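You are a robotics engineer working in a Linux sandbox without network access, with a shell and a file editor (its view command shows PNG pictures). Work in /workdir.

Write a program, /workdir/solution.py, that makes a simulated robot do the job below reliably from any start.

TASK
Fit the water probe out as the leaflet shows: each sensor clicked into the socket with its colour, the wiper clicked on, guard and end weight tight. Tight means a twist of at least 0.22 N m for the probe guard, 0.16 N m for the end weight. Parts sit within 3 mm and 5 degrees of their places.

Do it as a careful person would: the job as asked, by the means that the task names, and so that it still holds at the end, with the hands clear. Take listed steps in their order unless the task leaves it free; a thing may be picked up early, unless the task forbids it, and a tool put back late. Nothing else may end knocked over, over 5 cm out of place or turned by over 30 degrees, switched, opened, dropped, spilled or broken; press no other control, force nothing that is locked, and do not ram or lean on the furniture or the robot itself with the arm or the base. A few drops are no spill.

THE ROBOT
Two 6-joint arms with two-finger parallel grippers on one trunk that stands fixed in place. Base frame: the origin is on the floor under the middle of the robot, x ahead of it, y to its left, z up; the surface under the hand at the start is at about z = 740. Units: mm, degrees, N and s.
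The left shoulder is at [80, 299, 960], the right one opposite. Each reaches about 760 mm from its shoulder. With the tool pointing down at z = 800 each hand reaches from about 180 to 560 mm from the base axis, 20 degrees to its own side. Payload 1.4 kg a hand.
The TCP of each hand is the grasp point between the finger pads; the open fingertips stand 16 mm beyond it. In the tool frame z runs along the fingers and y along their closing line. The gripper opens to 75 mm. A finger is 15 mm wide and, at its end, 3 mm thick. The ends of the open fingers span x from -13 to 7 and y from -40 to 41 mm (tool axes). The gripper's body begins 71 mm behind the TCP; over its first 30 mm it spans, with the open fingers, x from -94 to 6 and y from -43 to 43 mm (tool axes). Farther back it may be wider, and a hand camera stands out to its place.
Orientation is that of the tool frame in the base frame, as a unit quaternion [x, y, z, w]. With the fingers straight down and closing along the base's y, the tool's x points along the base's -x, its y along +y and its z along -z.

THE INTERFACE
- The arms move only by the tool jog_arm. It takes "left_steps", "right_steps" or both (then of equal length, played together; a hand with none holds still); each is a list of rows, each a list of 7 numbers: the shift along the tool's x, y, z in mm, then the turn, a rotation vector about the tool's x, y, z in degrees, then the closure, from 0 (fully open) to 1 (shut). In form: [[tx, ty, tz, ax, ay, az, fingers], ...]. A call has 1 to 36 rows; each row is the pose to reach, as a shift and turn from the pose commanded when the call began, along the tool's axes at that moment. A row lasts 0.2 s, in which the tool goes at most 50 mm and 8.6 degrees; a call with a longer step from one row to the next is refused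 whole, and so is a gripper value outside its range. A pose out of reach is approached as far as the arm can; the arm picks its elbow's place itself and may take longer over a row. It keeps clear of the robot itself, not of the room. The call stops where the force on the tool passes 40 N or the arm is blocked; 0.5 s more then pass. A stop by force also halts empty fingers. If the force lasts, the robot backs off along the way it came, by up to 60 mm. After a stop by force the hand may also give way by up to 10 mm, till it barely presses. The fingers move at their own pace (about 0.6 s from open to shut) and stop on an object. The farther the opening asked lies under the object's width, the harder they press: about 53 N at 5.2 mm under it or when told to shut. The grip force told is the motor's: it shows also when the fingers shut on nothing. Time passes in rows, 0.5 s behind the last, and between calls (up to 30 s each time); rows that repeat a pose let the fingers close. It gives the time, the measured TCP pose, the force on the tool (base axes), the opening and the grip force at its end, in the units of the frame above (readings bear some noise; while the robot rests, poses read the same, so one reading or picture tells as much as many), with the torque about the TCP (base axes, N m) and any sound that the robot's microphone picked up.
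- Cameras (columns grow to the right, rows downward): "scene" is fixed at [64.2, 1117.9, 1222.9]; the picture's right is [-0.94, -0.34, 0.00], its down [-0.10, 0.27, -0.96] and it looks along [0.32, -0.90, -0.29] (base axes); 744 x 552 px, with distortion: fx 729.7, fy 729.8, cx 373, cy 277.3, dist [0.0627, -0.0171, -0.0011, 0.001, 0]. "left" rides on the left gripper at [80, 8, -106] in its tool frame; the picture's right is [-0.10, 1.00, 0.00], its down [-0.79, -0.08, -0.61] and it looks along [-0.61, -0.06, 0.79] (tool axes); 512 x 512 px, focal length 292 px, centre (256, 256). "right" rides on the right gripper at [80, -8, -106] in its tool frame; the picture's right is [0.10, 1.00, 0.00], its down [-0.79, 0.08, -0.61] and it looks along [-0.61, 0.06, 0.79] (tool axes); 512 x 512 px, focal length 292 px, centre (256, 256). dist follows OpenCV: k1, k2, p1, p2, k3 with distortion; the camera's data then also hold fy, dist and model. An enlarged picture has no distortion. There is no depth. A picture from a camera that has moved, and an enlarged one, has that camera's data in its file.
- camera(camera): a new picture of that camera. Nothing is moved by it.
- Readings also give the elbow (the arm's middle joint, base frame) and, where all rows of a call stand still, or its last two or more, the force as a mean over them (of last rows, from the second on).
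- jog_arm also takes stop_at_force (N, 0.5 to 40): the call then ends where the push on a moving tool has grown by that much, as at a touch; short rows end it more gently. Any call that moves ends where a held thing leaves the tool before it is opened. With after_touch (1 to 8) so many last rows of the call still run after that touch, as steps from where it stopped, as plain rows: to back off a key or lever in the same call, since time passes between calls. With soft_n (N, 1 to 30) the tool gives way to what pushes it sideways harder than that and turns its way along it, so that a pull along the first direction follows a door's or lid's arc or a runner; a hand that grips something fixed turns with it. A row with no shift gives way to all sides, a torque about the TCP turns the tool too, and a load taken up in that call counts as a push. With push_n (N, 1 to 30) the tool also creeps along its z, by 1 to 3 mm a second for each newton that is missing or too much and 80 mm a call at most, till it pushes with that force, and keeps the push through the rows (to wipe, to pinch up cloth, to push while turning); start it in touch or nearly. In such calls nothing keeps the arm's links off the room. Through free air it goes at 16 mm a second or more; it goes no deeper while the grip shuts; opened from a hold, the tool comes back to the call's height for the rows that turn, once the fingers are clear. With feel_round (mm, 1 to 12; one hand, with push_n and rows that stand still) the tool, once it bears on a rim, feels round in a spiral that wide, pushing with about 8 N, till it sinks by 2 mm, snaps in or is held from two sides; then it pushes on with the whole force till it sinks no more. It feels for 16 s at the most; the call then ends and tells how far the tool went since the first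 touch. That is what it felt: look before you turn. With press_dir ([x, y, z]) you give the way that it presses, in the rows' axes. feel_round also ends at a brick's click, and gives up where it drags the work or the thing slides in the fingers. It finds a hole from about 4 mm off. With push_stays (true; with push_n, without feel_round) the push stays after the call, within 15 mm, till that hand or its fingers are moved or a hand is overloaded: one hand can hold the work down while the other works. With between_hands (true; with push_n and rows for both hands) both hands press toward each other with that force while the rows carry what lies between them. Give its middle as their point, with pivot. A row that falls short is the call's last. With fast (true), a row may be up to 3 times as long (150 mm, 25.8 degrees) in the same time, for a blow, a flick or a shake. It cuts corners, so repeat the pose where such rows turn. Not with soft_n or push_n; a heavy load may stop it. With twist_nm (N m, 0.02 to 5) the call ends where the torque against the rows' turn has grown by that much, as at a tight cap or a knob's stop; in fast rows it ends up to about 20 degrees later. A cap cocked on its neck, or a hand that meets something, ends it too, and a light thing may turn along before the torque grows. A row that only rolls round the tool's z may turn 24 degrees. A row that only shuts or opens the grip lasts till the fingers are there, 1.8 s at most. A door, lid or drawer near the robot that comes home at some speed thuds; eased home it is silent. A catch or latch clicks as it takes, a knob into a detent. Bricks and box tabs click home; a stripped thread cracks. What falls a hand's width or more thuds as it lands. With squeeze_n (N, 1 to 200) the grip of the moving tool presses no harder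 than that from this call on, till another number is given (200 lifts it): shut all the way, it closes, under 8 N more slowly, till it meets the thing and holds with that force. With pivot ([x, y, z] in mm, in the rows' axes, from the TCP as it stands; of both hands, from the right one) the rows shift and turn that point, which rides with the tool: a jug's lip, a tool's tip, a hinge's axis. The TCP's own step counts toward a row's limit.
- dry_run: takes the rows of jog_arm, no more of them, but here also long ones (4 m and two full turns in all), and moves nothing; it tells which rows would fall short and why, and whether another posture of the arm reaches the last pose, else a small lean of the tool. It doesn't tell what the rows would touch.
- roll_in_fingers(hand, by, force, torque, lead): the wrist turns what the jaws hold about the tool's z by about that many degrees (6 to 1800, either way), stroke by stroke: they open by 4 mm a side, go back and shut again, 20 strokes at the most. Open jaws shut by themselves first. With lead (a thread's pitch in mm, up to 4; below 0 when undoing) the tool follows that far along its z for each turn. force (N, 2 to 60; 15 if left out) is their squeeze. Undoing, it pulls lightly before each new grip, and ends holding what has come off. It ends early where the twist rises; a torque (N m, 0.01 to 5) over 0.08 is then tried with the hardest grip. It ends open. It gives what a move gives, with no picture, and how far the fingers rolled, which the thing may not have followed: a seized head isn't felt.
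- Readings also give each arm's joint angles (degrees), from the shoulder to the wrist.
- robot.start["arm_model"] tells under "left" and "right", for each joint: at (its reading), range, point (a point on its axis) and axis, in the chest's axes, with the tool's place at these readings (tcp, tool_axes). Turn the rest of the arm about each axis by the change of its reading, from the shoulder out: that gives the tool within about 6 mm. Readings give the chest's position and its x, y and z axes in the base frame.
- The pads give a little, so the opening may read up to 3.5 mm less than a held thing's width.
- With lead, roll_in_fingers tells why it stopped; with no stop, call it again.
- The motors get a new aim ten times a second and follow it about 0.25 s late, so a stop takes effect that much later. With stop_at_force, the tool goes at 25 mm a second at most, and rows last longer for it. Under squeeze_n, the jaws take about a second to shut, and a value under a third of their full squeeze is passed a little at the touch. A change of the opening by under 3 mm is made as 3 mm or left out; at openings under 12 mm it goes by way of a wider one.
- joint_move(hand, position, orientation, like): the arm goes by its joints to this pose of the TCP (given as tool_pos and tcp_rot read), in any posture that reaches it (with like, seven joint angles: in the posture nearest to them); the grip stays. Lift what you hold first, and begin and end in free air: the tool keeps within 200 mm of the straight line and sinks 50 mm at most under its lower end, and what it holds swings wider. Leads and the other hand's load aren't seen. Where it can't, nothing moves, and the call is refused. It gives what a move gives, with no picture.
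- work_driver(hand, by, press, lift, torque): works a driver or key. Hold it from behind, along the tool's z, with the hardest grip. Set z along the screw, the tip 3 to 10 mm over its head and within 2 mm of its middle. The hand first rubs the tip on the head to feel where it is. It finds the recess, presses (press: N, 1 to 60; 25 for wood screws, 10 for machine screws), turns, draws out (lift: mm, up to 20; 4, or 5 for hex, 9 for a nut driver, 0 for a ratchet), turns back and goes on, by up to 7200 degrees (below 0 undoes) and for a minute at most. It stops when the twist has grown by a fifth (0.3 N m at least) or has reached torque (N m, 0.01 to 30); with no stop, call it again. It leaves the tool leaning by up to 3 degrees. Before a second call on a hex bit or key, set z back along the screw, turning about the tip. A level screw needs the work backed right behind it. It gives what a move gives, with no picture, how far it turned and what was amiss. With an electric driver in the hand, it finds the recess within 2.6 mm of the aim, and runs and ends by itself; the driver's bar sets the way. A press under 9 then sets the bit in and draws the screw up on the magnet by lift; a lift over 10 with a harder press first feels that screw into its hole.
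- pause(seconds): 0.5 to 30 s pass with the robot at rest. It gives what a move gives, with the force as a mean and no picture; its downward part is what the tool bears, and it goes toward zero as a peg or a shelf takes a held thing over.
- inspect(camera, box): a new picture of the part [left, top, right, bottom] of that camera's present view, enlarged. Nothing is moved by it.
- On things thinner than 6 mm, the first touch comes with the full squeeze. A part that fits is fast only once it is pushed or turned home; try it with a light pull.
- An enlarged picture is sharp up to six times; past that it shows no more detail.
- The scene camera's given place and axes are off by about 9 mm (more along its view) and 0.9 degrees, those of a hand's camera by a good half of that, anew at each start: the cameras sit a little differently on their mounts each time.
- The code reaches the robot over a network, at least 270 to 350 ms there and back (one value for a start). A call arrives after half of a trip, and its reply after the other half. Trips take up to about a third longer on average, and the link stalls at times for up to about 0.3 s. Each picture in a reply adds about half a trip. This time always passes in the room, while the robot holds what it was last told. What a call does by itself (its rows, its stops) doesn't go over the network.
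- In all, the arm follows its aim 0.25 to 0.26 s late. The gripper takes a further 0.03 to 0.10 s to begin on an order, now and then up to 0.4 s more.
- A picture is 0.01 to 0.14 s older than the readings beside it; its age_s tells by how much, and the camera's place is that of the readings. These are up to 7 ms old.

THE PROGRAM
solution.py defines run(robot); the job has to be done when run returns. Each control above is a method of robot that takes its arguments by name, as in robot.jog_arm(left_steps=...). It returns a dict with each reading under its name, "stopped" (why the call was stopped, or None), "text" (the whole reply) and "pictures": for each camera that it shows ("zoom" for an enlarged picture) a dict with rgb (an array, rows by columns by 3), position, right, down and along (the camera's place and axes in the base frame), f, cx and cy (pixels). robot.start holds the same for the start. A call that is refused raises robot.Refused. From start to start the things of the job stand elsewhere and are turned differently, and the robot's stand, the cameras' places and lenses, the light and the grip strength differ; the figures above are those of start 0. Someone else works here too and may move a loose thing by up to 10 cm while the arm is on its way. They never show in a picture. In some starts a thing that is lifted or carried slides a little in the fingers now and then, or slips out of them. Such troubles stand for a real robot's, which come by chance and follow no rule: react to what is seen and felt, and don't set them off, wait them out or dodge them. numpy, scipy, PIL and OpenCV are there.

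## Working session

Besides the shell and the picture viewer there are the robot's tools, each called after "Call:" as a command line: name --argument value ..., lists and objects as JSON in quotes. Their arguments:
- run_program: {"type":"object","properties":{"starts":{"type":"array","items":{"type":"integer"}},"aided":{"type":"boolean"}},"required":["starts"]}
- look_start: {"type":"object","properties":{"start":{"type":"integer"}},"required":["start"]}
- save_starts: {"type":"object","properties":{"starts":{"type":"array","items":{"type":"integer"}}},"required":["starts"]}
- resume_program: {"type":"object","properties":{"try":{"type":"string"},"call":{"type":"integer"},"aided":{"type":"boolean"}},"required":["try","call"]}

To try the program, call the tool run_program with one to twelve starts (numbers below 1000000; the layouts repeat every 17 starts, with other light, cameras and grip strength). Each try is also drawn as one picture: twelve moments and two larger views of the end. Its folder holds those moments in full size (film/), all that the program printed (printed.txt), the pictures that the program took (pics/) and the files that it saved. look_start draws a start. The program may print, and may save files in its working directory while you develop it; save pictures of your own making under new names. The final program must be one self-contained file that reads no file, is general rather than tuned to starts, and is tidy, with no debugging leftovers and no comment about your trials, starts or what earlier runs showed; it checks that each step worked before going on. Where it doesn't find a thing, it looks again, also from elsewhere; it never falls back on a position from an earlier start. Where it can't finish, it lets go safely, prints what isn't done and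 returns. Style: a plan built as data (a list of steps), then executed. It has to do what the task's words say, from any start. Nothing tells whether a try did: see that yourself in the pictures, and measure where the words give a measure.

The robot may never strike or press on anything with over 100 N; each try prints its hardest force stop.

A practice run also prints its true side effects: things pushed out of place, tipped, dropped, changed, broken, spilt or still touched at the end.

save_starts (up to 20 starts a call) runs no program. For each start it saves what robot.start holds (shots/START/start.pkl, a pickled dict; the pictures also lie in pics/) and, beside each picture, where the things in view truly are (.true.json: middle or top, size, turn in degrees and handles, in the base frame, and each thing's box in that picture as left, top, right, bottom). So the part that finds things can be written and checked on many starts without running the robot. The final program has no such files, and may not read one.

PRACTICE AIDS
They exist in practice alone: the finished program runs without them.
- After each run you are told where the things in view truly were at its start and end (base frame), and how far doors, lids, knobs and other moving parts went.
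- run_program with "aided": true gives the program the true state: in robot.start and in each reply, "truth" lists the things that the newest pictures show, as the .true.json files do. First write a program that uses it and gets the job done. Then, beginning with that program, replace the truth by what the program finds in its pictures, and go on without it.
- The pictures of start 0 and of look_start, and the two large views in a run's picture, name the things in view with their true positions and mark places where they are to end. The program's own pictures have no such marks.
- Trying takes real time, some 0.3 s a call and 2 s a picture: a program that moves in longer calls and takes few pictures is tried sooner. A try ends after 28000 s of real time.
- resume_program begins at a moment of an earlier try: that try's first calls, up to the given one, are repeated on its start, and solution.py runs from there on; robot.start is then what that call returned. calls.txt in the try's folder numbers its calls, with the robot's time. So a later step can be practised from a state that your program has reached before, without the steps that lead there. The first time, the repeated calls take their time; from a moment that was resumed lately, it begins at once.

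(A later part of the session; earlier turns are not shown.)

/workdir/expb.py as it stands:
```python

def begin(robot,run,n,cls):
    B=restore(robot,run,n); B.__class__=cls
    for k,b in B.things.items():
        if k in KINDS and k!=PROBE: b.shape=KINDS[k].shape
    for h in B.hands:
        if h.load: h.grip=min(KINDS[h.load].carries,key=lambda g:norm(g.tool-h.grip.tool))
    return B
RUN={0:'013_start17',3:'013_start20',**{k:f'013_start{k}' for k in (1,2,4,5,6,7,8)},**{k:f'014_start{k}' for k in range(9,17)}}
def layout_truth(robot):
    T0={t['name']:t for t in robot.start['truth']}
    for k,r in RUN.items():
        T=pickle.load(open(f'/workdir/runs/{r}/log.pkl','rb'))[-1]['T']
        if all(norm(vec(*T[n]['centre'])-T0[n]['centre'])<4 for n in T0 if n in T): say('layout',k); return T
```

Call:
run_program --starts '[18,19,20,21]' --aided true

```text
start 18: the program ran to its end; ended at 567 s after 353 calls; force stops 1, the hardest at 40 N; side effects: none; picture: runs/042_start18/film.png
truly, at the start (base frame, mm): bumper ring middle [406.0, -75.0, 745.0], turned -94.0 degrees; green oxygen sensor middle [581.0, 258.0, 783.0], turned -111.0 degrees; blue acidity sensor middle [568.0, 225.0, 783.0], turned -111.0 degrees; yellow turbidity sensor middle [555.0, 191.0, 783.0], turned -111.0 degrees; red conductivity sensor middle [542.0, 158.0, 783.0], turned -111.0 degrees; wiper shaft middle [529.0, 124.0, 795.0], turned -111.0 degrees; wiper brush middle [512.0, 81.0, 780.0], turned -111.0 degrees; probe guard middle [328.0, -255.0, 769.0], turned 126.0 degrees; end weight middle [666.0, -392.0, 750.0], turned -179.0 degrees; silicone bung middle [470.0, 465.0, 753.0], turned -90.0 degrees; filter funnel middle [540.0, 525.0,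 779.0], turned -90.0 degrees; funnel lid middle [535.0, 405.0, 753.0], turned -90.0 degrees; suction flask middle [505.0, 647.0, 795.0], turned -90.0 degrees
truly, at the end (base frame, mm): bumper ring middle [510.0, -90.0, 830.0], turned -108.0 degrees; green oxygen sensor middle [522.0, -102.0, 877.0], turned -145.0 degrees; blue acidity sensor middle [498.0, -79.0, 877.0], turned -107.0 degrees; yellow turbidity sensor middle [522.0, -79.0, 877.0], turned -172.0 degrees; red conductivity sensor middle [498.0, -102.0, 877.0], turned -118.0 degrees; wiper shaft middle [510.0, -90.0, 889.0], turned -151.0 degrees; wiper brush middle [510.0, -97.0, 931.0], turned -89.0 degrees; probe guard middle [338.0, -254.0, 769.0], turned 35.0 degrees; end weight middle [666.0, -392.0, 750.0], turned -179.0 degrees; silicone bung middle [470.0, 465.0, 753.0], turned -90.0 degrees
Trying again: the probe is not to be made out.
Trying again: the probe is not to be made out.
Trying again: the probe is not to be made out.
Trying again: the probe is not to be made out.
Stopped: the probe is not to be made out.
Not done: probe guard, end weight.

start 19: the program ran to its end; ended at 733 s after 486 calls; force stops 0; side effects: none; picture: runs/042_start19/film.png
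truly, at the start (base frame, mm): bumper ring middle [405.0, -367.0, 745.0], turned 98.0 degrees; green oxygen sensor middle [593.0, 307.0, 783.0], turned -117.0 degrees; blue acidity sensor middle [577.0, 274.0, 783.0], turned -117.0 degrees; yellow turbidity sensor middle [561.0, 242.0, 783.0], turned -117.0 degrees; red conductivity sensor middle [545.0, 210.0, 783.0], turned -117.0 degrees; wiper shaft middle [529.0, 178.0, 795.0], turned -117.0 degrees; wiper brush middle [508.0, 136.0, 780.0], turned -117.0 degrees; probe guard middle [535.0, -234.0, 769.0], turned -64.0 degrees; end weight middle [439.0, -75.0, 750.0], turned -114.0 degrees; silicone bung middle [520.0, 565.0, 753.0], turned -90.0 degrees; funnel lid middle [585.0, 505.0, 753.0], turned -90.0 degrees; filter funnel middle [590.0, 625.0, 779.0], turned -90.0 degrees
truly, at the end (base frame, mm): bumper ring middle [560.0, 10.0, 830.0], turned 164.0 degrees; green oxygen sensor middle [572.0, -2.0, 877.0], turned -144.0 degrees; blue acidity sensor middle [548.0, 21.0, 877.0], turned -116.0 degrees; yellow turbidity sensor middle [572.0, 21.0, 877.0], turned 180.0 degrees; red conductivity sensor middle [548.0, -2.0, 877.0], turned -123.0 degrees; wiper shaft middle [560.0, 10.0, 890.0], turned 81.0 degrees; wiper brush middle [508.0, 136.0, 780.0], turned -117.0 degrees; probe guard middle [535.0, -234.0, 769.0], turned -64.0 degrees; end weight middle [439.0, -75.0, 750.0], turned -114.0 degrees
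Trying again: the green sensor has not clicked in.
Trying again: the wiper shaft has not clicked in.
Trying again: the wiper shaft has not clicked in.
Trying again: the wiper shaft has not clicked in.
Trying again: the wiper shaft has not clicked in.
Stopped: the wiper shaft has not clicked in.
Not done: wiper shaft, wiper brush, probe guard, end weight.

start 20: the program ran to its end; ended at 680 s after 513 calls; force stops 0; side effects: none; picture: runs/042_start20/film.png
truly, at the start (base frame, mm): bumper ring middle [357.0, -27.0, 745.0], turned -64.0 degrees; green oxygen sensor middle [531.0, 250.0, 783.0], turned -112.0 degrees; blue acidity sensor middle [517.0, 217.0, 783.0], turned -112.0 degrees; yellow turbidity sensor middle [504.0, 184.0, 783.0], turned -112.0 degrees; red conductivity sensor middle [490.0, 150.0, 783.0], turned -112.0 degrees; wiper shaft middle [477.0, 117.0, 795.0], turned -112.0 degrees; wiper brush middle [460.0, 74.0, 780.0], turned -112.0 degrees; probe guard middle [627.0, -101.0, 769.0], turned 145.0 degrees; end weight middle [450.0, -197.0, 750.0], turned -59.0 degrees; silicone bung middle [470.0, 515.0, 753.0], turned -90.0 degrees; filter funnel middle [540.0, 575.0, 779.0], turned -90.0 degrees; funnel lid middle [535.0, 455.0, 753.0], turned -90.0 degrees; suction flask middle [505.0, 697.0, 795.0], turned -90.0 degrees; sensor holder middle [496.0, 163.0, 765.0], turned -112.0 degrees
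truly, at the end (base frame, mm): bumper ring middle [510.0, -40.0, 830.0], turned -75.0 degrees; green oxygen sensor middle [522.0, -52.0, 877.0], turned -147.0 degrees; blue acidity sensor middle [498.0, -29.0, 877.0], turned -109.0 degrees; yellow turbidity sensor middle [522.0, -29.0, 877.0], turned -170.0 degrees; red conductivity sensor middle [498.0, -52.0, 877.0], turned -113.0 degrees; wiper shaft middle [510.0, -40.0, 889.0], turned -164.0 degrees; wiper brush middle [517.0, 53.0, 746.0], turned -100.0 degrees; probe guard middle [627.0, -101.0, 769.0], turned 145.0 degrees; end weight middle [450.0, -197.0, 750.0], turned -59.0 degrees; silicone bung middle [470.0, 515.0, 753.0], turned -90.0 degrees
Trying again: the wiper brush does not go in.
Trying again: the wiper brush does not go in.
Trying again: the wiper brush does not go in.
Trying again: the wiper brush does not go in.
Stopped: the wiper brush does not go in.
Not done: wiper brush, probe guard, end weight.

start 21: the program ran to its end; ended at 1132 s after 743 calls; force stops 1, the hardest at 44 N; side effects: none; picture: runs/042_start21/film.png
truly, at the start (base frame, mm): bumper ring middle [523.0, -282.0, 745.0], turned 63.0 degrees; green oxygen sensor middle [500.0, 262.0, 783.0], turned -103.0 degrees; blue acidity sensor middle [492.0, 227.0, 783.0], turned -103.0 degrees; yellow turbidity sensor middle [484.0, 192.0, 783.0], turned -103.0 degrees; red conductivity sensor middle [476.0, 157.0, 783.0], turned -103.0 degrees; wiper shaft middle [468.0, 122.0, 795.0], turned -103.0 degrees; wiper brush middle [457.0, 76.0, 780.0], turned -103.0 degrees; probe guard middle [540.0, -150.0, 769.0], turned 82.0 degrees; end weight middle [657.0, -3.0, 750.0], turned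 26.0 degrees; silicone bung middle [520.0, 615.0, 753.0], turned -90.0 degrees; sensor holder middle [479.0, 170.0, 765.0], turned -103.0 degrees; funnel lid middle [585.0, 555.0, 753.0], turned -90.0 degrees
truly, at the end (base frame, mm): bumper ring middle [560.0, 59.0, 830.0], turned 100.0 degrees; green oxygen sensor middle [572.0, 48.0, 877.0], turned -126.0 degrees; blue acidity sensor middle [548.0, 71.0, 877.0], turned -101.0 degrees; yellow turbidity sensor middle [572.0, 71.0, 877.0], turned -163.0 degrees; red conductivity sensor middle [548.0, 48.0, 877.0], turned -93.0 degrees; wiper shaft middle [560.0, 60.0, 889.0], turned -77.0 degrees; wiper brush middle [560.0, 53.0, 931.0], turned -91.0 degrees; probe guard middle [560.0, 60.0, 902.0], turned -134.0 degrees; end weight middle [560.0, 60.0, 971.0], turned 25.0 degrees
Trying again: the red sensor does not go in.
Trying again: the probe guard does not go in.
Trying again: the probe guard does not go in.
The probe is fitted out.
```

```bash
cd /workdir && ls && wc -l src/*.py && cat mk.sh sy.sh && ls runs | tail -12
```

```text
__pycache__
cal_brush.py
cal_fing.py
cal_guard.py
cal_holder.py
cal_plug.py
cal_probe.py
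cal_w.py
calib.py
dev.py
devhooks.py
exp0.py
exp1.py
exp10.py
exp11.py
exp12.py
exp13.py
exp14.py
exp15.py
exp16.py
exp17.py
exp18.py
exp19.py
exp2.py
exp20.py
exp21.py
exp22.py
exp3.py
exp4.py
exp5.py
exp6.py
exp7.py
exp8.py
exp9.py
exp_base.py
expb.py
expc.py
lib0.py
mk.sh
mont.py
pics
runs
sh.sh
shots
solution.py
src
src_bak3
start0
sub.py
sy.sh
t_det.py
t_det2.py
t_g.py
t_gauge.py
t_kin.py
t_kin2.py
t_plan.py
t_ring.py
t_search.py
t_stiff.py
t_sweep.py
tmp
  113 src/a_geom.py
  187 src/b_shapes.py
  111 src/c_parts.py
  278 src/d_vision.py
  237 src/e_arm.py
  102 src/f_room.py
   89 src/g_kit.py
  192 src/h_look.py
  110 src/i_plan.py
  142 src/j_handle.py
  236 src/k_fit.py
   53 src/l_main.py
 1850 total
#!/bin/bash
# mk.sh upto exp.py [run call]
cd /workdir; cat src/[a-$1]_*.py devhooks.py expb.py $2 > solution.py
if [ -n "$3" ]; then echo "RESUME=('$3',$4)" >> solution.py; else echo "RESUME=None" >> solution.py; fi
python3 -m py_compile solution.py
#!/bin/bash
# sy.sh run [pattern]: non-motion lines
grep -v '^\[[0-9]*\]   [lr] t' /workdir/runs/$1/say.txt | grep -E "${2:-.}" | cut -c1-${3:-170}
034_start17
035_start17
036_start17
037_start17
038_start17
039_start17
040_start17
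041_start17
042_start18
042_start19
042_start20
042_start21
```

```bash
cd /workdir && cat src/k_fit.py src/l_main.py
```

```text
# ------------------------------------------------------------------ fitting the parts

THREAD_PITCH = 2.0


class Fitter(Handler):
    """Brings parts to the probe and makes them fast."""

    def see_probe(self, hand, also=(), radius=5):
        """The probe's pose as this hand sees it from where it is, and the picture, which shows these bodies too."""
        probe = self.things[PROBE]
        whole = Group((probe.shape, pose()), *((KINDS[name].shape, KINDS[name].seat) for name in self.fitted))
        seen = Body(whole, probe.pose, slack(radius, 0.4))
        top = max([0] + [KINDS[name].seat[2, 3] + 2 * KINDS[name].middle[2] for name in self.fitted])
        low = min([max(top - 95, -28)] + [(body.pose - probe.pose)[2, 3] - 40 for body in also])
        rims = [28 * heading(azimuth) + z * UP for azimuth in range(0, 360, 45) for z in (low, top)]
        view = hand.view(np.vstack([apply(probe.pose, rims), *map(around, also)]))
        view.blockers += [body for body in self.room.others(PROBE, *self.fitted) if body not in also]
        score = settle(view, seen, radius, also)
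        note("probe", view, [seen, *also], hand, hand.load, round(score, 2), (seen.pose - probe.pose)[:3, 3], rotvec_of(seen.pose @ inv(probe.pose)), fitted=list(self.fitted))  # DEV
        if score < 0.4:
            raise Trouble("the probe is not to be made out")
        view.blockers.append(seen)
        return seen.pose, view

    def see_seat(self, hand):
        """Measures the load and its seat in one picture. Returns the seat's pose."""
        part = KINDS[hand.load]
        probe, view = self.see_probe(hand, [Body(part.shape, hand.load_pose)])
        self.look_at_load(hand, view)
        say("rel", rel(hand, probe @ part.seat), true_rel(hand.load))  # DEV
        return probe @ part.seat

    def gauge(self, hand, name, highest):
        """How far above its seat the part sits. If it is not there, it counts as missing."""
        part = KINDS[name]
        probe, view = self.see_probe(hand, [self.things[name]])
        self.seat_seen = seat = probe @ part.seat
        trials = [Body(part.shape, seat @ pose((0, 0, height)), slack((0.5, 0.5, 1), (0.4, 0.4, 3)))
                  for height in np.arange(0, highest + 1, 1.5)]
        for trial in trials:
            fit([view], [trial], (1, 0.7, 0.5, 0.4))
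        best = max(trials, key=lambda trial: view.agreement(trial)[0])
        height = (inv(seat) @ best.pose)[2, 3]
        note("gauge", view, [best], hand, name, round(view.agreement(best)[0], 2), (inv(seat) @ best.pose)[:3, 3], rotvec_of(inv(seat) @ best.pose), true_rel(name))  # DEV
        if view.agreement(best)[0] < 0.6:
            self.miss(name)
            return None
        self.things[name].pose = self.things[PROBE].pose @ part.seat @ pose((0, 0, height))
        return height

    def is_on_seat(self, name, highest):
        if name not in self.things:
            return False
        off = (inv(self.things[PROBE].pose @ KINDS[name].seat) @ self.things[name].pose)[:3, 3]
        return norm(off[:2]) < 3 and -2 < off[2] < highest

    def tool_for(self, hand, seat, height):
        """The tool pose, turned least from the present one, that holds the load this high above its seat."""
        at, now = seat @ pose((0, 0, height)), hand.load_pose
        if KINDS[hand.load].is_round:
            at = pose(at[:3, 3], rotation(swing(now[:3, 2], at[:3, 2])) @ now[:3, :3])
        return at @ inv(hand.held)

    def align(self, hand, height, aside):
        """Brings the load this high above its seat, shifted by aside. Returns the seat so shifted.
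        Each correction ends with the same little motion, so that the joints' friction stays alike."""
        for _ in range(6):
            seat = shifted(self.see_seat(hand), aside)
            goal = self.tool_for(hand, seat, height)
            off = (goal @ hand.held - hand.load_pose)[:3, 3]
            if norm(off[:2]) < 0.9 and abs(off[2]) < 2.5 and norm(rotvec_of(goal @ inv(hand.tool))) < 1.5:
                break
            hand.go(shifted(goal, 4 * UP + 2 * goal[:3, 1]), goal, stride=5)
        return seat

    def enter(self, hand, gate, below):
        """Lets the load down through one of its gates, to below if nothing holds it up. Returns the seat."""
        ahead = unit(hand.tool[:3, 2] * (1, 1, 0))
        for aside in (0, 0, 1.5, -1.5):
            seat = self.align(hand, gate + 4, aside * ahead)
            start = hand.tool
            self.lower(hand, self.tool_for(hand, seat, max(below, gate - 12)))
            say("lowered", gate, round(hand.height_over(seat), 1), hand.force, true_rel(hand.load))  # DEV
            if hand.height_over(seat) > gate - 5:
                seat = self.see_seat(hand)
            if hand.height_over(seat) < gate - 1.2:
                if below < gate - 12:
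                    self.lower(hand, self.tool_for(hand, seat, below), step=12)
                return seat
            hand.move(start)
        raise Trouble(f"the {hand.load} does not go in")

    def insert(self, hand):
        """Takes the load over its seat and down through its gates, till it rests. Returns the seat."""
        name, part = hand.load, KINDS[hand.load]
        choice = seating(self.room, hand, name, hand.grip)
        if choice.ease <= 0:
            raise Trouble(f"the {name} cannot be brought to its place")
        seat = self.things[PROBE].pose @ part.seat @ pose((0, 0, part.let_go))
        spin = inv(seat) @ choice.tool @ inv(hand.grip.tool)
        self.travel(hand, seat @ pose((0, 0, part.gates[0] + 20 - part.let_go)) @ spin @ hand.grip.tool)
        for gate, below in zip(part.gates, [gate + 4 for gate in part.gates[1:]] + [part.rest - 1.5]):
            seat = self.enter(hand, gate, below)
        return seat

    def press(self, hand, travel, hardest=44):
        """Pushes straight down, harder and harder, till it clicks or the tool has gone too far.
        Then takes the push back."""
        line, eased = hand.tool, hand.aim
        for force in range(4, hardest + 1, 4):
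            if self.link.heard_click():
                break
            stopped = hand.move(nudged(hand.aim, give(hand.side, line, -4 * UP)), stride=2, turn=1)
            gone = (hand.tool - line)[:3, 3]
            say("press", force, gone, hand.force, self.link.heard_click())  # DEV
            if stopped or norm(gone[:2]) > 7 or -gone[2] > travel + 0.25 * force + 6:
                break
        hand.move(shifted(eased, UP * min(line[2, 3] - travel - eased[2, 3], 0)), stride=4)

    def find_again(self, name):
        """Looks for a part that is not where it was: first on the probe, then on the table."""
        part = KINDS[name]
        self.things[name] = Body(part.shape, self.things[PROBE].pose @ part.seat)
        choice = best_of(seating(self.room, hand, name, grip) for hand in self.hands for grip in part.grips)
        self.travel(choice.hand, self.stand_off(choice, name, 45, 15))
        if self.gauge(choice.hand, name, part.gates[-1]) is None:
            self.search([thing for thing in LOOSE if thing not in self.fitted], fallen=name)
        if name not in self.things:
            raise Trouble(f"the {name} is nowhere to be seen")

    def height_of(self, hand, name, highest=9):
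        height = self.gauge(hand, name, highest)
        if height is None:
            raise Trouble(f"the {name} is not on the probe")
        return height

    def slip_on(self, name):
        """Lets the ring go over the neck, down which it slides."""
        if not self.is_on_seat(name, 2):
            hand = self.take(name)
            self.insert(hand)
            self.let_go(hand, self.things[PROBE].pose @ KINDS[name].seat, 14)
            if self.height_of(hand, name, 24) > 2:
                raise Trouble(f"the {name} is stuck on the neck")

    def click_in(self, name):
        """Sets the part into its socket and presses it home."""
        hand = self.take(name)
        self.link.sounds = ""
        seat = self.insert(hand)
        self.press(hand, hand.height_over(seat))
        self.let_go(hand, self.things[PROBE].pose @ KINDS[name].seat)
        if self.height_of(hand, name) > 2 or not self.link.heard_click():
            raise Trouble(f"the {name} has not clicked in")

    def turn(self, hand, axis, angle, **options):
        """Turns the command clockwise about the vertical through axis, following the thread down."""
        turns = np.linspace(0, angle, 1 + int(np.ceil(angle / 7)))[1:]
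        return hand.move(*(shifted(turned(hand.aim, -turn * UP, axis), -turn / 360 * THREAD_PITCH * UP)
                           for turn in turns), turn=7.1, **options)

    def tighten(self, hand, axis, twist):
        """Turns on in small steps. Returns whether the torque has shown well over this twist several times."""
        shown = 0
        for _ in range(10):
            self.turn(hand, axis, 3, rest=2)
            shown += hand.twist_about(axis) > twist + 0.2
            say("twist", round(hand.twist_about(axis), 2))  # DEV
            if shown == 3:
                return True
        return False

    def screw_on(self, name):
        """Sets the part on its thread, turns it a little so that it stays, and screws it home."""
        part, hand = KINDS[name], None
        if not self.is_on_seat(name, part.rest + 1):
            hand = self.take(name)
            self.insert(hand)
            axis = hand.load_pose[:3, 3]
            ahead = [turned(hand.tool, -turn * UP, axis) for turn in range(5, 50, 5)]
            self.turn(hand, axis, 5 * np.cumprod(self.room.ease(hand, ahead, 75) > 10).sum() + 1)
            self.let_go(hand, self.things[PROBE].pose @ part.seat @ pose((0, 0, part.rest)))
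        self.screw_home(name, hand)

    def screw_home(self, name, hand):
        """Turns the part stroke by stroke till it is down on its seat and tight."""
        part = KINDS[name]
        sweep = best_of(sweeps(self.room, self.hands, name, hand))
        if sweep is None:
            raise Trouble(f"there is no room to turn the {name}")
        hand, axis = sweep.hand, (self.things[PROBE].pose @ part.seat)[:3, 3]
        hand.closure, start = 0, shifted(sweep.tool, part.rest * UP)
        self.travel(hand, backed(start, 50, 10))
        self.reach(hand, backed(start, 15, 0), tries=1)
        tight = False
        for _ in range(int(3 * 360 * part.rest / THREAD_PITCH / sweep.goal)):
            height = self.height_of(hand, name)
            if tight and height < 1.2:
                return self.withdraw(hand)
            axis = self.seat_seen[:3, 3]
            start = shifted(sweep.tool, axis - (self.things[PROBE].pose @ part.seat)[:3, 3] + height * UP)
            self.reach(hand, start, within=1.2, tries=2)
            hand.set_gap(0, squeeze_n=150 * part.twist + 5)
            stopped = self.turn(hand, axis, sweep.goal, twist_nm=0.3)
            left = sweep.goal - wrap(azimuth_of(start[:3, 1]) - azimuth_of(hand.tool[:3, 1]))
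            say("stroke", hand.gap, round(left), round(hand.twist_about(axis), 2), bool(stopped), true_rel(name))  # DEV
            tight = bool(stopped) and left > 30 and self.tighten(hand, axis, part.twist)
            hand.set_gap(75)
            back = wrap(azimuth_of(start[:3, 1]) - azimuth_of(hand.tool[:3, 1]))
            hand.go(*(turned(start, -turn * UP, axis) for turn in np.linspace(back, 0, 2 + int(back / 6))), turn=7.1)
        raise Trouble(f"the {name} does not get tight")

    def tick_off(self, name):
        self.fitted.append(name)
        self.things[name].pose = self.things[PROBE].pose @ KINDS[name].seat

    def get_free(self):
        """Opens empty fingers and takes them out of whatever they were at."""
        for hand in self.hands:
            if hand.load is None and hand.closure > 0.9:
                hand.set_gap(min(hand.gap + 20, 75), squeeze_n=200)
                self.withdraw(hand)

    def stand_back(self):
        """Puts back what a hand still holds, and parks the hands."""
        for hand in self.hands:
            with contextlib.suppress(Trouble):
                if hand.load:
                    self.put_down(hand, hand.origin)
        self.get_free()
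        for hand in self.hands:
            with contextlib.suppress(Trouble):
                self.drive(hand, lookout(hand, 50))


# ------------------------------------------------------------------ the job

ATTEMPTS = 5


def plan_for(bench):
    """The leaflet's steps: each a part and the way to make it fast. Far sockets are filled before near ones."""
    probe = bench.things[PROBE].pose
    sensors = sorted(SENSORS, key=lambda name: -norm((probe @ KINDS[name].seat)[:3, 3] - arm_base(1)))
    return [(RING, bench.slip_on),
            *((name, bench.click_in) for name in sensors),
            (SHAFT, bench.click_in),
            (BRUSH, bench.click_in),
            (GUARD, bench.screw_on),
            (WEIGHT, bench.screw_on)]


def carry_out(bench, name, fasten):
    """One step of the plan, taken up again from where things stand if it does not work out."""
    for attempt in range(1, ATTEMPTS + 1):
        checkpoint(bench.link.robot, bench, name); say("STEP", name, round(_time.process_time()), bench.link.reading["t"])  # DEV
        try:
            bench.get_free()
            if name not in bench.things and all(hand.load != name for hand in bench.hands):
                bench.find_again(name)
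            fasten(name)
            return bench.tick_off(name)
        except Trouble as trouble:
            say("TROUBLE", trouble, true_rel(name))  # DEV
            if attempt == ATTEMPTS:
                raise
            print(f"Trying again: {trouble}.")


def run(robot):
    bench = Fitter(robot)
    try:
        if RESUME: bench = begin(robot, *RESUME, Fitter)  # DEV
        if not RESUME:  # DEV
            bench.get_bearings()
            bench.search(LOOSE)
        for name, fasten in plan_for(bench):
            if name in bench.fitted: continue  # DEV
            carry_out(bench, name, fasten)
    except (Trouble, robot.Refused) as trouble:
        print(f"Stopped: {trouble}.")
    except Exception: say(traceback.format_exc()[-900:]); print("CRASH")  # DEV
    bench.stand_back()
    left = [name for name in PARTS if name not in bench.fitted]
    print(f"Not done: {', '.join(left)}." if left else "The probe is fitted out.")
    save_log()  # DEV
```

```bash
cd /workdir && cat src/e_arm.py src/f_room.py src/g_kit.py
```

```text
# ------------------------------------------------------------------ arms

UPPER_ARM, FOREARM, WRIST_LINK = 264.0, 252.2, 74.0
WRIST_IN_TOOL = vec(-44, 0, -166)
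STIFFNESS = vec(6, 6.9, 6, 0.35, 0.25, 0.16)
OFFSET_SPREAD = vec(0.3, 0.8, 1, 2.5, 2.5, 2.5, 10, 10)


def arm_base(side):
    return vec(60, 300 * side, 960)


def arm_posture(side, tools, offsets=np.zeros(6)):
    """For each tool pose, how many degrees the joints keep from their limits (below 0: out of reach),
    and the places of shoulder, elbow, wrist pitch joint and wrist."""
    def dot(a, b):
        return (a * b).sum(1)

    tools = np.reshape(tools, (-1, 4, 4))
    wrist, fingers = tools[:, :3, :3] @ WRIST_IN_TOOL + tools[:, :3, 3], tools[:, :3, 2]
    out = (wrist - arm_base(side)) * (1, 1, 0)
    out /= np.linalg.norm(out, axis=1, keepdims=True)
    across = np.cross(UP, out)
    yaw = np.arcsin(dot(fingers, across).clip(-0.9999, 0.9999))
    link = (fingers - np.sin(yaw)[:, None] * across) / np.cos(yaw)[:, None]
    level_x = np.cross(across, link)
    roll = np.arctan2(dot(np.cross(level_x, tools[:, :3, 0]), fingers), dot(level_x, tools[:, :3, 0]))
    shoulder, joint = arm_base(side) + 20 * out, wrist - WRIST_LINK * link
    span, rise = dot(joint - shoulder, out), (joint - shoulder)[:, 2]
    cosine = (span ** 2 + rise ** 2 - UPPER_ARM ** 2 - FOREARM ** 2) / (2 * UPPER_ARM * FOREARM)
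    bend = np.arccos(cosine.clip(-1, 1))
    lean = np.arctan2(span, rise) - np.arctan2(FOREARM * np.sin(bend), UPPER_ARM + FOREARM * np.cos(bend))
    elbow = shoulder + UPPER_ARM * (out * np.sin(lean)[:, None] + UP * np.cos(lean)[:, None])
    pitch = np.arctan2(dot(link, out), link[:, 2]) - lean - bend
    azimuth, lean, bend, pitch, yaw, roll = np.degrees([np.arctan2(out[:, 1], out[:, 0]), lean, bend, pitch, yaw, roll])
    spare = np.array([120 - abs(azimuth), lean + 45, np.minimum(bend - 12, 150 - bend),
                      88 - abs(wrap(pitch - 13.76)), 80 - abs(yaw), 118 - abs(roll)]) - abs(offsets[:6, None])
    return np.minimum(spare.min(0), 1000 * (1 - cosine) - 12), (shoulder, elbow, joint, wrist)


def joint_lines(side, tool):
    """A point on each joint's axis, and the axes, from the shoulder out."""
    shoulder, elbow, joint, wrist = (place[0] for place in arm_posture(side, tool)[1])
    across = unit(np.cross(UP, shoulder - arm_base(side)))
    return (np.array([arm_base(side), shoulder, elbow, joint, wrist, wrist]),
            np.array([UP, across, across, across, np.cross(unit(wrist - joint), across), tool[:3, 2]]))


def jacobian(side, tool, point):
    """How a point that rides with the tool shifts (mm) and turns (degrees) for a degree of each joint."""
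    places, axes = joint_lines(side, tool)
    return np.hstack([np.radians(np.cross(axes, point - places)), axes]).T


def give(side, tool, force):
    """How the command has to lead the tool (shift and turn) for the soft joints to push with this force."""
    moves = jacobian(side, tool, tool[:3, 3])
    return moves @ (np.degrees(moves[:3].T @ force) / 1000 / STIFFNESS)


class Trouble(Exception):
    """A step did not work out."""


class Hand:
    """One arm with its gripper and camera. offsets are what the joints and the base's x and y truly have more
    than they read; mount corrects the camera's place on the fingers; aim is the commanded pose; load names what the
    fingers hold, held is its pose in the tool frame and width the opening that it left them."""

    def __init__(self, link, name):
        self.link, self.name, self.side = link, name, 1 if name == "left" else -1
        self.closure, self.mount, self.offsets = 0.0, np.eye(4), np.zeros(8)
        self.aim, self.sightings = self.tool, []
        self.load, self.held, self.grip, self.origin, self.width = None, None, None, None, 0

    def read(self, key):
        return self.link.reading[f"{self.name}_{key}"]

    @property
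    def tool_as_read(self):
        return pose(self.read("tool_pos"), Rotation.from_quat(self.read("tcp_rot")).as_matrix())

    @property
    def tool(self):
        return self.truly(self.tool_as_read)

    def truly(self, tool):
        for place, axis, offset in reversed([*zip(*joint_lines(self.side, tool), self.offsets)]):
            tool = turned(tool, offset * axis, place)
        return shifted(tool, (*self.offsets[6:], 0))

    def as_read(self, tool):
        read = tool
        for _ in range(3):
            read = read @ inv(self.truly(read)) @ tool
        return read

    @property
    def gap(self):
        return self.read("finger_gap")

    @property
    def force(self):
        return vec(*self.read("wrist_force"))

    @property
    def load_pose(self):
        return self.tool @ self.held

    def height_over(self, seat):
        return (inv(seat) @ self.load_pose)[2, 3]

    def twist_about(self, point):
        """The torque (N m) on the tool about the vertical through the point."""
        return self.read("wrist_torque")[2] + np.cross(self.tool[:3, 3] - point, self.force)[2] / 1000

    def send(self, path, **options):
        """One call through these commanded poses. Returns why it ended short, or None."""
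        back = inv(self.as_read(self.aim))
        steps = [back @ self.as_read(goal) for goal in path]
        rows = [[float(x) for x in (*step[:3, 3], *rotvec_of(step), self.closure)] for step in steps]
        reply = self.link.call("jog_arm", **{f"{self.name}_steps": rows}, **options)
        stopped = reply["stopped"] or ("out of reach" if "out of reach" in reply["text"] else None)
        self.aim = self.tool if stopped else path[-1]
        if self.load and self.gap < 0.6 * self.width:
            name, self.load = self.load, None
            raise Trouble(f"the {name} slipped out of the fingers")
        return stopped

    def move(self, *goals, stride=30, turn=7, rest=0, **options):
        """Takes the command through these poses."""
        path = [step for a, b in zip((self.aim, *goals), goals) for step in line_of(a, b, stride, turn)]
        path += path[-1:] * rest
        for first in range(0, len(path), 36):
            stopped = self.send(path[first:first + 36], **options)
            if stopped:
                return stopped
        return None

    def go(self, *goals, **options):
        """Takes the unloaded tool through these poses, making up for how it trails the command."""
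        self.aim = self.tool
        return self.move(*goals, **options)

    def set_gap(self, gap, **options):
        self.closure = float(np.clip(1 - gap / 75, 0, 1))
        return self.move(self.aim, rest=1, **options)

    def view(self, around, border=8):
        """A picture from this hand, enlarged to the given points."""
        return self.placed(self.link.zoom(self.name, self.lens(), around, border))

    def wide_view(self):
        """The half of the picture that the fingers leave free, at twice the detail."""
        width, height = (int(x) for x in self.lens().size)
        halves = [self.link.call("inspect", camera=self.name, box=[left, 0, left + width // 2, height // 2])
                  ["pictures"]["zoom"] for left in (0, width // 2)]
        left, right = (half["rgb"].astype(float) for half in halves)
        gain = np.median((left[:, -2:] + 1) / (right[:, :2] + 1), axis=(0, 1))
        return self.placed(View({**halves[0], "rgb": np.hstack([left, right * gain]).clip(0, 255)}))

    def placed(self, view):
        lens = self.lens()
        view.pose, view.blockers = lens.pose, lens.blockers
        return view

    def lens(self, tool=None):
        """The start picture's camera, put where the camera is now or would be at this tool pose."""
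        view, tool = copy.copy(self.link.first_views[self.name]), self.tool if tool is None else tool
        view.pose = tool @ self.mount @ self.link.first_mounts[self.name]
        view.blockers = [Body(finger_shape(round(self.gap)), tool)]
        return view

    def measure_mount(self):
        """Corrects the camera's place by where it sees the fingers. Returns the agreement."""
        view = self.view(apply(self.tool, [(0, y, z) for y in (-48, 48) for z in (-35, 25)]))
        view.blockers = []
        fingers = Body(finger_shape(self.gap), self.tool, slack(8, 0.3))
        score = settle(view, fingers, 16, depths=(-18, -12, -6, 0, 6, 12, 18))
        if score > 0.6:
            self.mount = inv(fingers.pose) @ self.tool @ self.mount
        return score


class Link:
    """The robot's interface, with its latest readings."""

    def __init__(self, robot):
        self.robot, self.reading, self.sounds = robot, robot.start, ""
        self.first_views = {name: View(picture) for name, picture in robot.start["pictures"].items()}
        self.hands = [Hand(self, name) for name in ("left", "right")]
        self.first_mounts = {hand.name: inv(hand.tool) @ self.first_views[hand.name].pose for hand in self.hands}

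    def call(self, control, **arguments):
        reply = getattr(self.robot, control)(**arguments)
        if "left_tool_pos" in reply:
            self.reading = reply
            self.sounds += "".join(line for line in reply["text"].splitlines() if line.startswith("heard"))
        return reply

    def heard_click(self):
        return "snap" in self.sounds or "click" in self.sounds

    def reconcile(self, hand, seen):
        """Takes one more sighting of the fixed, upright probe and finds the joint offsets that make all
        sightings agree. Returns the probe's pose."""
        hand.sightings.append((hand.tool_as_read, inv(hand.tool) @ seen))
        probe = upright((*seen[:2, 3], TABLE + PROBE_HEIGHT), azimuth_of(seen[:3, 0]))
        for _ in range(3):
            rows, errors = [], []
            for k, one in enumerate(self.hands):
                for read, relative in one.sightings:
                    at, row = one.truly(read) @ relative, np.zeros((6, 19))
                    row[:, 8 * k:8 * k + 8] = np.hstack([jacobian(one.side, one.truly(read), at[:3, 3]), np.eye(6, 2)])
                    row[[0, 1, 5], [16, 17, 18]] = -1
                    weight = np.repeat([1, 4], 3) / (0.5 + norm(relative[:3, 3]) / 200)
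                    rows.append(weight[:, None] * row)
                    errors.append(weight * np.r_[at[:3, 3] - probe[:3, 3], rotvec_of(at @ inv(probe))])
                rows.append(np.eye(19)[8 * k:8 * k + 8] / OFFSET_SPREAD[:, None])
                errors.append(one.offsets / OFFSET_SPREAD)
            change = np.linalg.lstsq(np.vstack(rows), -np.concatenate(errors), rcond=None)[0]
            probe = nudged(probe, vec(change[16], change[17], 0, 0, 0, change[18]))
            for k, one in enumerate(self.hands):
                one.offsets = one.offsets + change[8 * k:8 * k + 8]
        for one in self.hands:
            one.aim = one.tool
        return probe

    def zoom(self, camera, lens, around, border):
        pixels = lens.project(around).reshape(-1, 2)
        low, high = (np.clip(end, 0, lens.size) for end in (pixels.min(0) - border, pixels.max(0) + border))
        half = lens.size / 2 * np.clip(((high - low) / lens.size).max(), 1 / 6, 1)
        middle = np.clip((low + high) / 2, half, lens.size - half)
        window = [int(round(x)) for x in (*(middle - half), *(middle + half))]
        return View(self.call("inspect", camera=camera, box=window)["pictures"]["zoom"])



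# ------------------------------------------------------------------ moving among the things

SAFE = 16.0


def hand_balls(gap):
    """Balls (x, y, z, radius) in the tool frame that cover the fingers, the gripper and its camera."""
    balls = []
    for z in (16, 10, 3, -4, -12, -22, -34, -48, -62):
        depth, thickness = 13 + 0.87 * (16 - z), np.interp(-z, (-16, 9, 62), (2.8, 6.8, 28))
        balls += [(x, side * (gap / 2 + y), z, 0) for x in np.linspace(6, 6 - depth, 3 + int(depth / 30))
                  for y in (0, thickness) for side in (-1, 1)]
    balls += [(x, y, z, 8) for x in np.linspace(2, -90, 5) for y in np.linspace(-42, 42, 5) for z in (-68, -98)]
    balls += [(x, 0, -132 + 0.2 * x, 13) for x in (10, 30, 50)]
    balls += [(x, y, z, 9) for x, z in ((95, -123), (82, -109), (70, -120)) for y in (-20, 20)]
    return np.array(balls + [(84, 0, -111, 13), (-44, 0, -130, 42), (-44, 0, -166, 46)], float)


def trunk_shape():
    """The robot's own platform with the feet of its arms."""
    shape = Shape().solid(box((-150, 175), (-460, 460), (810, 893)))
    return shape.solid(Tube(60, 893, 1060, (60, 300))).solid(Tube(60, 893, 1060, (60, -300)))


class Room:
    """What stands where, by name."""

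    def __init__(self, things):
        self.things = things

    def others(self, *names):
        return [body for name, body in self.things.items() if name not in names]

    def but(self, *names):
        return Room({name: body for name, body in self.things.items() if name not in names})

    def plus(self, name, body):
        return Room({**self.things, name: body})

    def screened(self, point, eyes):
        """For each eye, whether something stands in or close to its line of sight to the point."""
        return np.any([body.shape.hides(apply(inv(body.pose), point), apply(inv(body.pose), eyes), 5)
                       for body in self.things.values()], axis=0)

    def clearance(self, hand, tools, gap, load=None):
        """For each tool pose: how far arm, hand and load (points in the tool frame) keep from the things,
        how far from the table, and the joints' spare degrees."""
        tools = np.reshape(tools, (-1, 4, 4))
        spare, (_, elbow, joint, wrist) = arm_posture(hand.side, tools, hand.offsets)
        balls = hand_balls(gap)
        if load is not None:
            balls = np.vstack([balls, np.column_stack([load, np.zeros(len(load))])])
        arm = np.stack([(wrist + joint) / 2, *(joint + share * (elbow - joint) for share in (0, 0.2, 0.4, 0.6))], axis=1)
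        points = np.hstack([balls[:, :3] @ tools[:, :3, :3].transpose(0, 2, 1) + tools[:, None, :3, 3], arm])
        radii = np.r_[balls[:, 3], np.full(arm.shape[1], 46)]
        room = np.full(points.shape[:2], 99.0)
        for body in self.things.values():
            skin = apply(body.pose, body.shape.skin())
            near = ((points > skin.min(0) - 80) & (points < skin.max(0) + 80)).all(2) & (spare > 0)[:, None]
            if near.any():
                room[near] = np.minimum(room[near], body.shape.distance(apply(inv(body.pose), points[near])))
        return (room - radii).min(1), (points[..., 2] - radii).min(1) - TABLE, spare

    def ease(self, hand, tools, gap, load=None):
        """How comfortable each tool pose is; below 0 it cannot be taken."""
        room, height, spare = self.clearance(hand, tools, gap, load)
        worst = np.min([room - 1, height - 0.5, spare - 3], axis=0)
        return np.where(worst < 0, worst, np.minimum(3 * np.minimum(room, 6) + 0.5 * np.minimum(spare, 25), 1.5 * spare))

    def route(self, hand, goal, gap, load=None):
        """Poses that lead the tool to the goal in straight, free lines, or None."""
        ends = [hand.tool, goal]
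        nodes = ends + [shifted(end, lift * UP - back * unit((end[:3, 3] - arm_base(hand.side)) * (1, 1, 0)))
                        for end in ends for lift, back in ((30, 0), (70, 0), (130, 0), (20, 60), (80, 80), (160, 90))]
        nodes += [pitched(arm_base(hand.side) + out * heading(azimuth) + rise * UP, azimuth, pitch)
                  for azimuth in range(-60, 61, 30) for out, rise, pitch in ((300, -30, 20), (320, 110, 50))]
        room, height, spare = self.clearance(hand, nodes, gap, load)
        room = np.minimum(np.minimum(room, height), SAFE)
        usable = (room > room[:2].min() - 0.5) & (spare > 3)
        usable[:2] = True
        length = np.array([[norm(a[:3, 3] - b[:3, 3]) + 2 * norm(rotvec_of(a @ inv(b))) + 20 for b in nodes]
                           for a in nodes]) * np.outer(usable, usable)
        checked = set()
        while True:
            before = dijkstra(length, indices=1, return_predecessors=True)[1]
            chain = [0]
            while chain[-1] > 1 or len(chain) == 1:
                chain.append(before[chain[-1]])
            if chain[-1] < 0:
                return None
            for a, b in set(zip(chain, chain[1:])) - checked:
                path = line_of(nodes[a], nodes[b], 8, 3)
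                ways = np.linalg.norm(np.array(path)[:, None, :3, 3] - np.array(nodes)[[a, b], :3, 3], axis=2)
                needed = np.minimum((room[[a, b]] + 0.2 * (ways - 40).clip(0)).min(1) - 1.5, SAFE - 1.5)
                free, above, slack_left = self.clearance(hand, path, gap, load)
                if (np.minimum(free, above) < needed).any() or slack_left.min() < min(2, spare[a] - 1, spare[b] - 1):
                    length[a, b] = length[b, a] = 0
                checked.add((a, b))
            if all(length[a, b] for a, b in zip(chain, chain[1:])):
                return [nodes[k] for k in chain[1:]]


# ------------------------------------------------------------------ the things and how they are handled

LEAFLET, HOLDER, PROBE = "leaflet", "sensor holder", "probe"
RING, SHAFT, BRUSH, GUARD, WEIGHT = "bumper ring", "wiper shaft", "wiper brush", "probe guard", "end weight"
SENSORS = [f"{colour} sensor" for colour in COLOURS]
PARTS = [RING, *SENSORS, SHAFT, BRUSH, GUARD, WEIGHT]
LOOSE = [HOLDER, *PARTS, LEAFLET]


def standing(azimuths=(0,), height=0):
    return [upright(UP * (TABLE + height), azimuth) for azimuth in azimuths]


def lying(radius, length, step):
    return [pointing(UP * (TABLE + radius) - length / 2 * heading(azimuth), heading(azimuth))
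            for azimuth in range(0, 180, step)]


class Grip:
    """A way to hold a part: its point at this height, over the spot (x, y), lies between the pads, depth beyond
    the TCP. The fingers are raised by pitch from pointing down its axis. cost ranks the grips."""

    def __init__(self, height, pitch, opening, depth=11.5, azimuth=0, spot=(0, 0), cost=0):
        self.tool = pitched(vec(*spot, height), azimuth, pitch) @ pose((-1, 0, -depth))
        self.opening, self.cost = opening, cost


class Kind:
    """A kind of thing. rests are its poses on the table and stowed those in the holder; a search tries them
    every grain (mm), by the outline of its cue."""

    def __init__(self, shape, rests, grain, cue=None, stowed=()):
        self.shape, self.rests, self.grain, self.cue, self.stowed = shape, rests, grain, cue, stowed
        self.middle = (shape.skin().min(0) + shape.skin().max(0)) / 2


class Part(Kind):
    """A thing to be fitted. seat is its place on the probe. On its way down it enters something narrow at each of
    the gates, it is let down to rest without force, and the fingers leave it at let_go (all in mm above the seat).
    It can be fitted with any of its grips, and carried with those of carries too. A round part may be
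    held and seated at any turn about its axis."""

    def __init__(self, *kind, seat, gates, rest, grips, carries=(), let_go=0, squeeze=200, is_round=True):
        super().__init__(*kind)
        self.seat, self.gates, self.rest, self.let_go, self.squeeze = seat, gates, rest, let_go, squeeze
        self.grips, self.carries, self.is_round = grips, [*grips, *carries], is_round
        self.spins = [upright((0, 0, 0), spin) for spin in (range(0, 360, 5) if is_round else [0])]


class Screw(Part):
    """A part that is screwed home with one of its wrenches (grips) till the twist (N m) is reached."""

    def __init__(self, *kind, twist, wrenches, **part):
        super().__init__(*kind, **part)
        self.twist, self.wrenches = twist, wrenches


def rod(shape, length, cue, socket, height, gates):
    return Part(shape, lying(6, length, 10), 4, cue, standing(height=4), seat=pose((*socket, -12)), gates=gates, rest=1,
                grips=[Grip(height, pitch, 25, 8, cost=abs(pitch - 48) / 3) for pitch in (48, 40, 58)])


KINDS = {
    PROBE: Kind(probe_shape(False), standing(height=PROBE_HEIGHT), 8, CUES["blue"]),
    LEAFLET: Kind(leaflet_shape(), standing(range(-140, -20, 4)), 10),
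    HOLDER: Kind(holder_shape(), standing(range(0, 180, 8)), 9, DARK),
    RING: Part(ring_shape(), standing(), 5, CUES["orange"], seat=pose((0, 0, -25)), gates=[25], rest=21, let_go=22,
               squeeze=25, grips=[Grip(11.3, pitch, 22, spot=(0, side * 27.6), cost=abs(pitch - 45) / 1.5)
                                  for pitch in (45, 50, 54, 35) for side in (-1, 1)]),
    **{name: rod(sensor_shape(colour), 78, CUES[colour], SOCKETS[colour], 66, [12])
       for name, colour in zip(SENSORS, COLOURS)},
    SHAFT: rod(shaft_shape(), 102, None, (0, 0), 90, [78, 12]),
    BRUSH: Part(brush_shape(), [], 3, None, standing(range(0, 360, 15), 26), seat=upright((0, 0, 67.3), 180), gates=[7.8], rest=1, is_round=False,
                grips=[Grip(23, pitch, 34, 11, azimuth, cost=abs(wrap(2 * azimuth)) / 20)
                       for pitch in (48, 58) for azimuth in (0, -15, 15, -30, 30, 180)]
                + [Grip(23, pitch, 46, 11, azimuth, spot=(7, 0), cost=5) for pitch in (48, 58) for azimuth in (-90, 90)]),
    GUARD: Screw(guard_shape(), lying(29, 132, 12) + standing(), 8, DARK, seat=pose((0, 0, -14)), gates=[110, 80, 14],
                 rest=6, twist=0.22, wrenches=[Grip(15, 80, 75, 4), Grip(114, 75, 75, 4, cost=6)],
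                 grips=[Grip(height, pitch, 75, depth, cost=abs(pitch - 80) / 4 + height / 20 + depth / 2 - 2)
                        for height in (15, 114) for pitch in (60, 70, 80, 90, 100) for depth in (4, 9)],
                 carries=[Grip(height, pitch, 75, depth, cost=depth / 2) for height in (13, 114) for depth in (4, 11)
                          for pitch in (-130, -110, -90, -75, -67, -58, -45, 50, 115, 130)]),
    WEIGHT: Screw(weight_shape(), standing(), 4, None, seat=pose((0, 0, 110)), gates=[8], rest=6, twist=0.16,
                  wrenches=[Grip(19, 70, 75, 8), Grip(19, 80, 75, 8, cost=1), Grip(19, 60, 75, 9, cost=2)],
                  grips=[Grip(17, pitch, 75, cost=abs(pitch - 47) / 3) for pitch in (47, 52, 40)],
                  carries=[Grip(17, pitch, 75) for pitch in (30, 15, 0)]),
}
```

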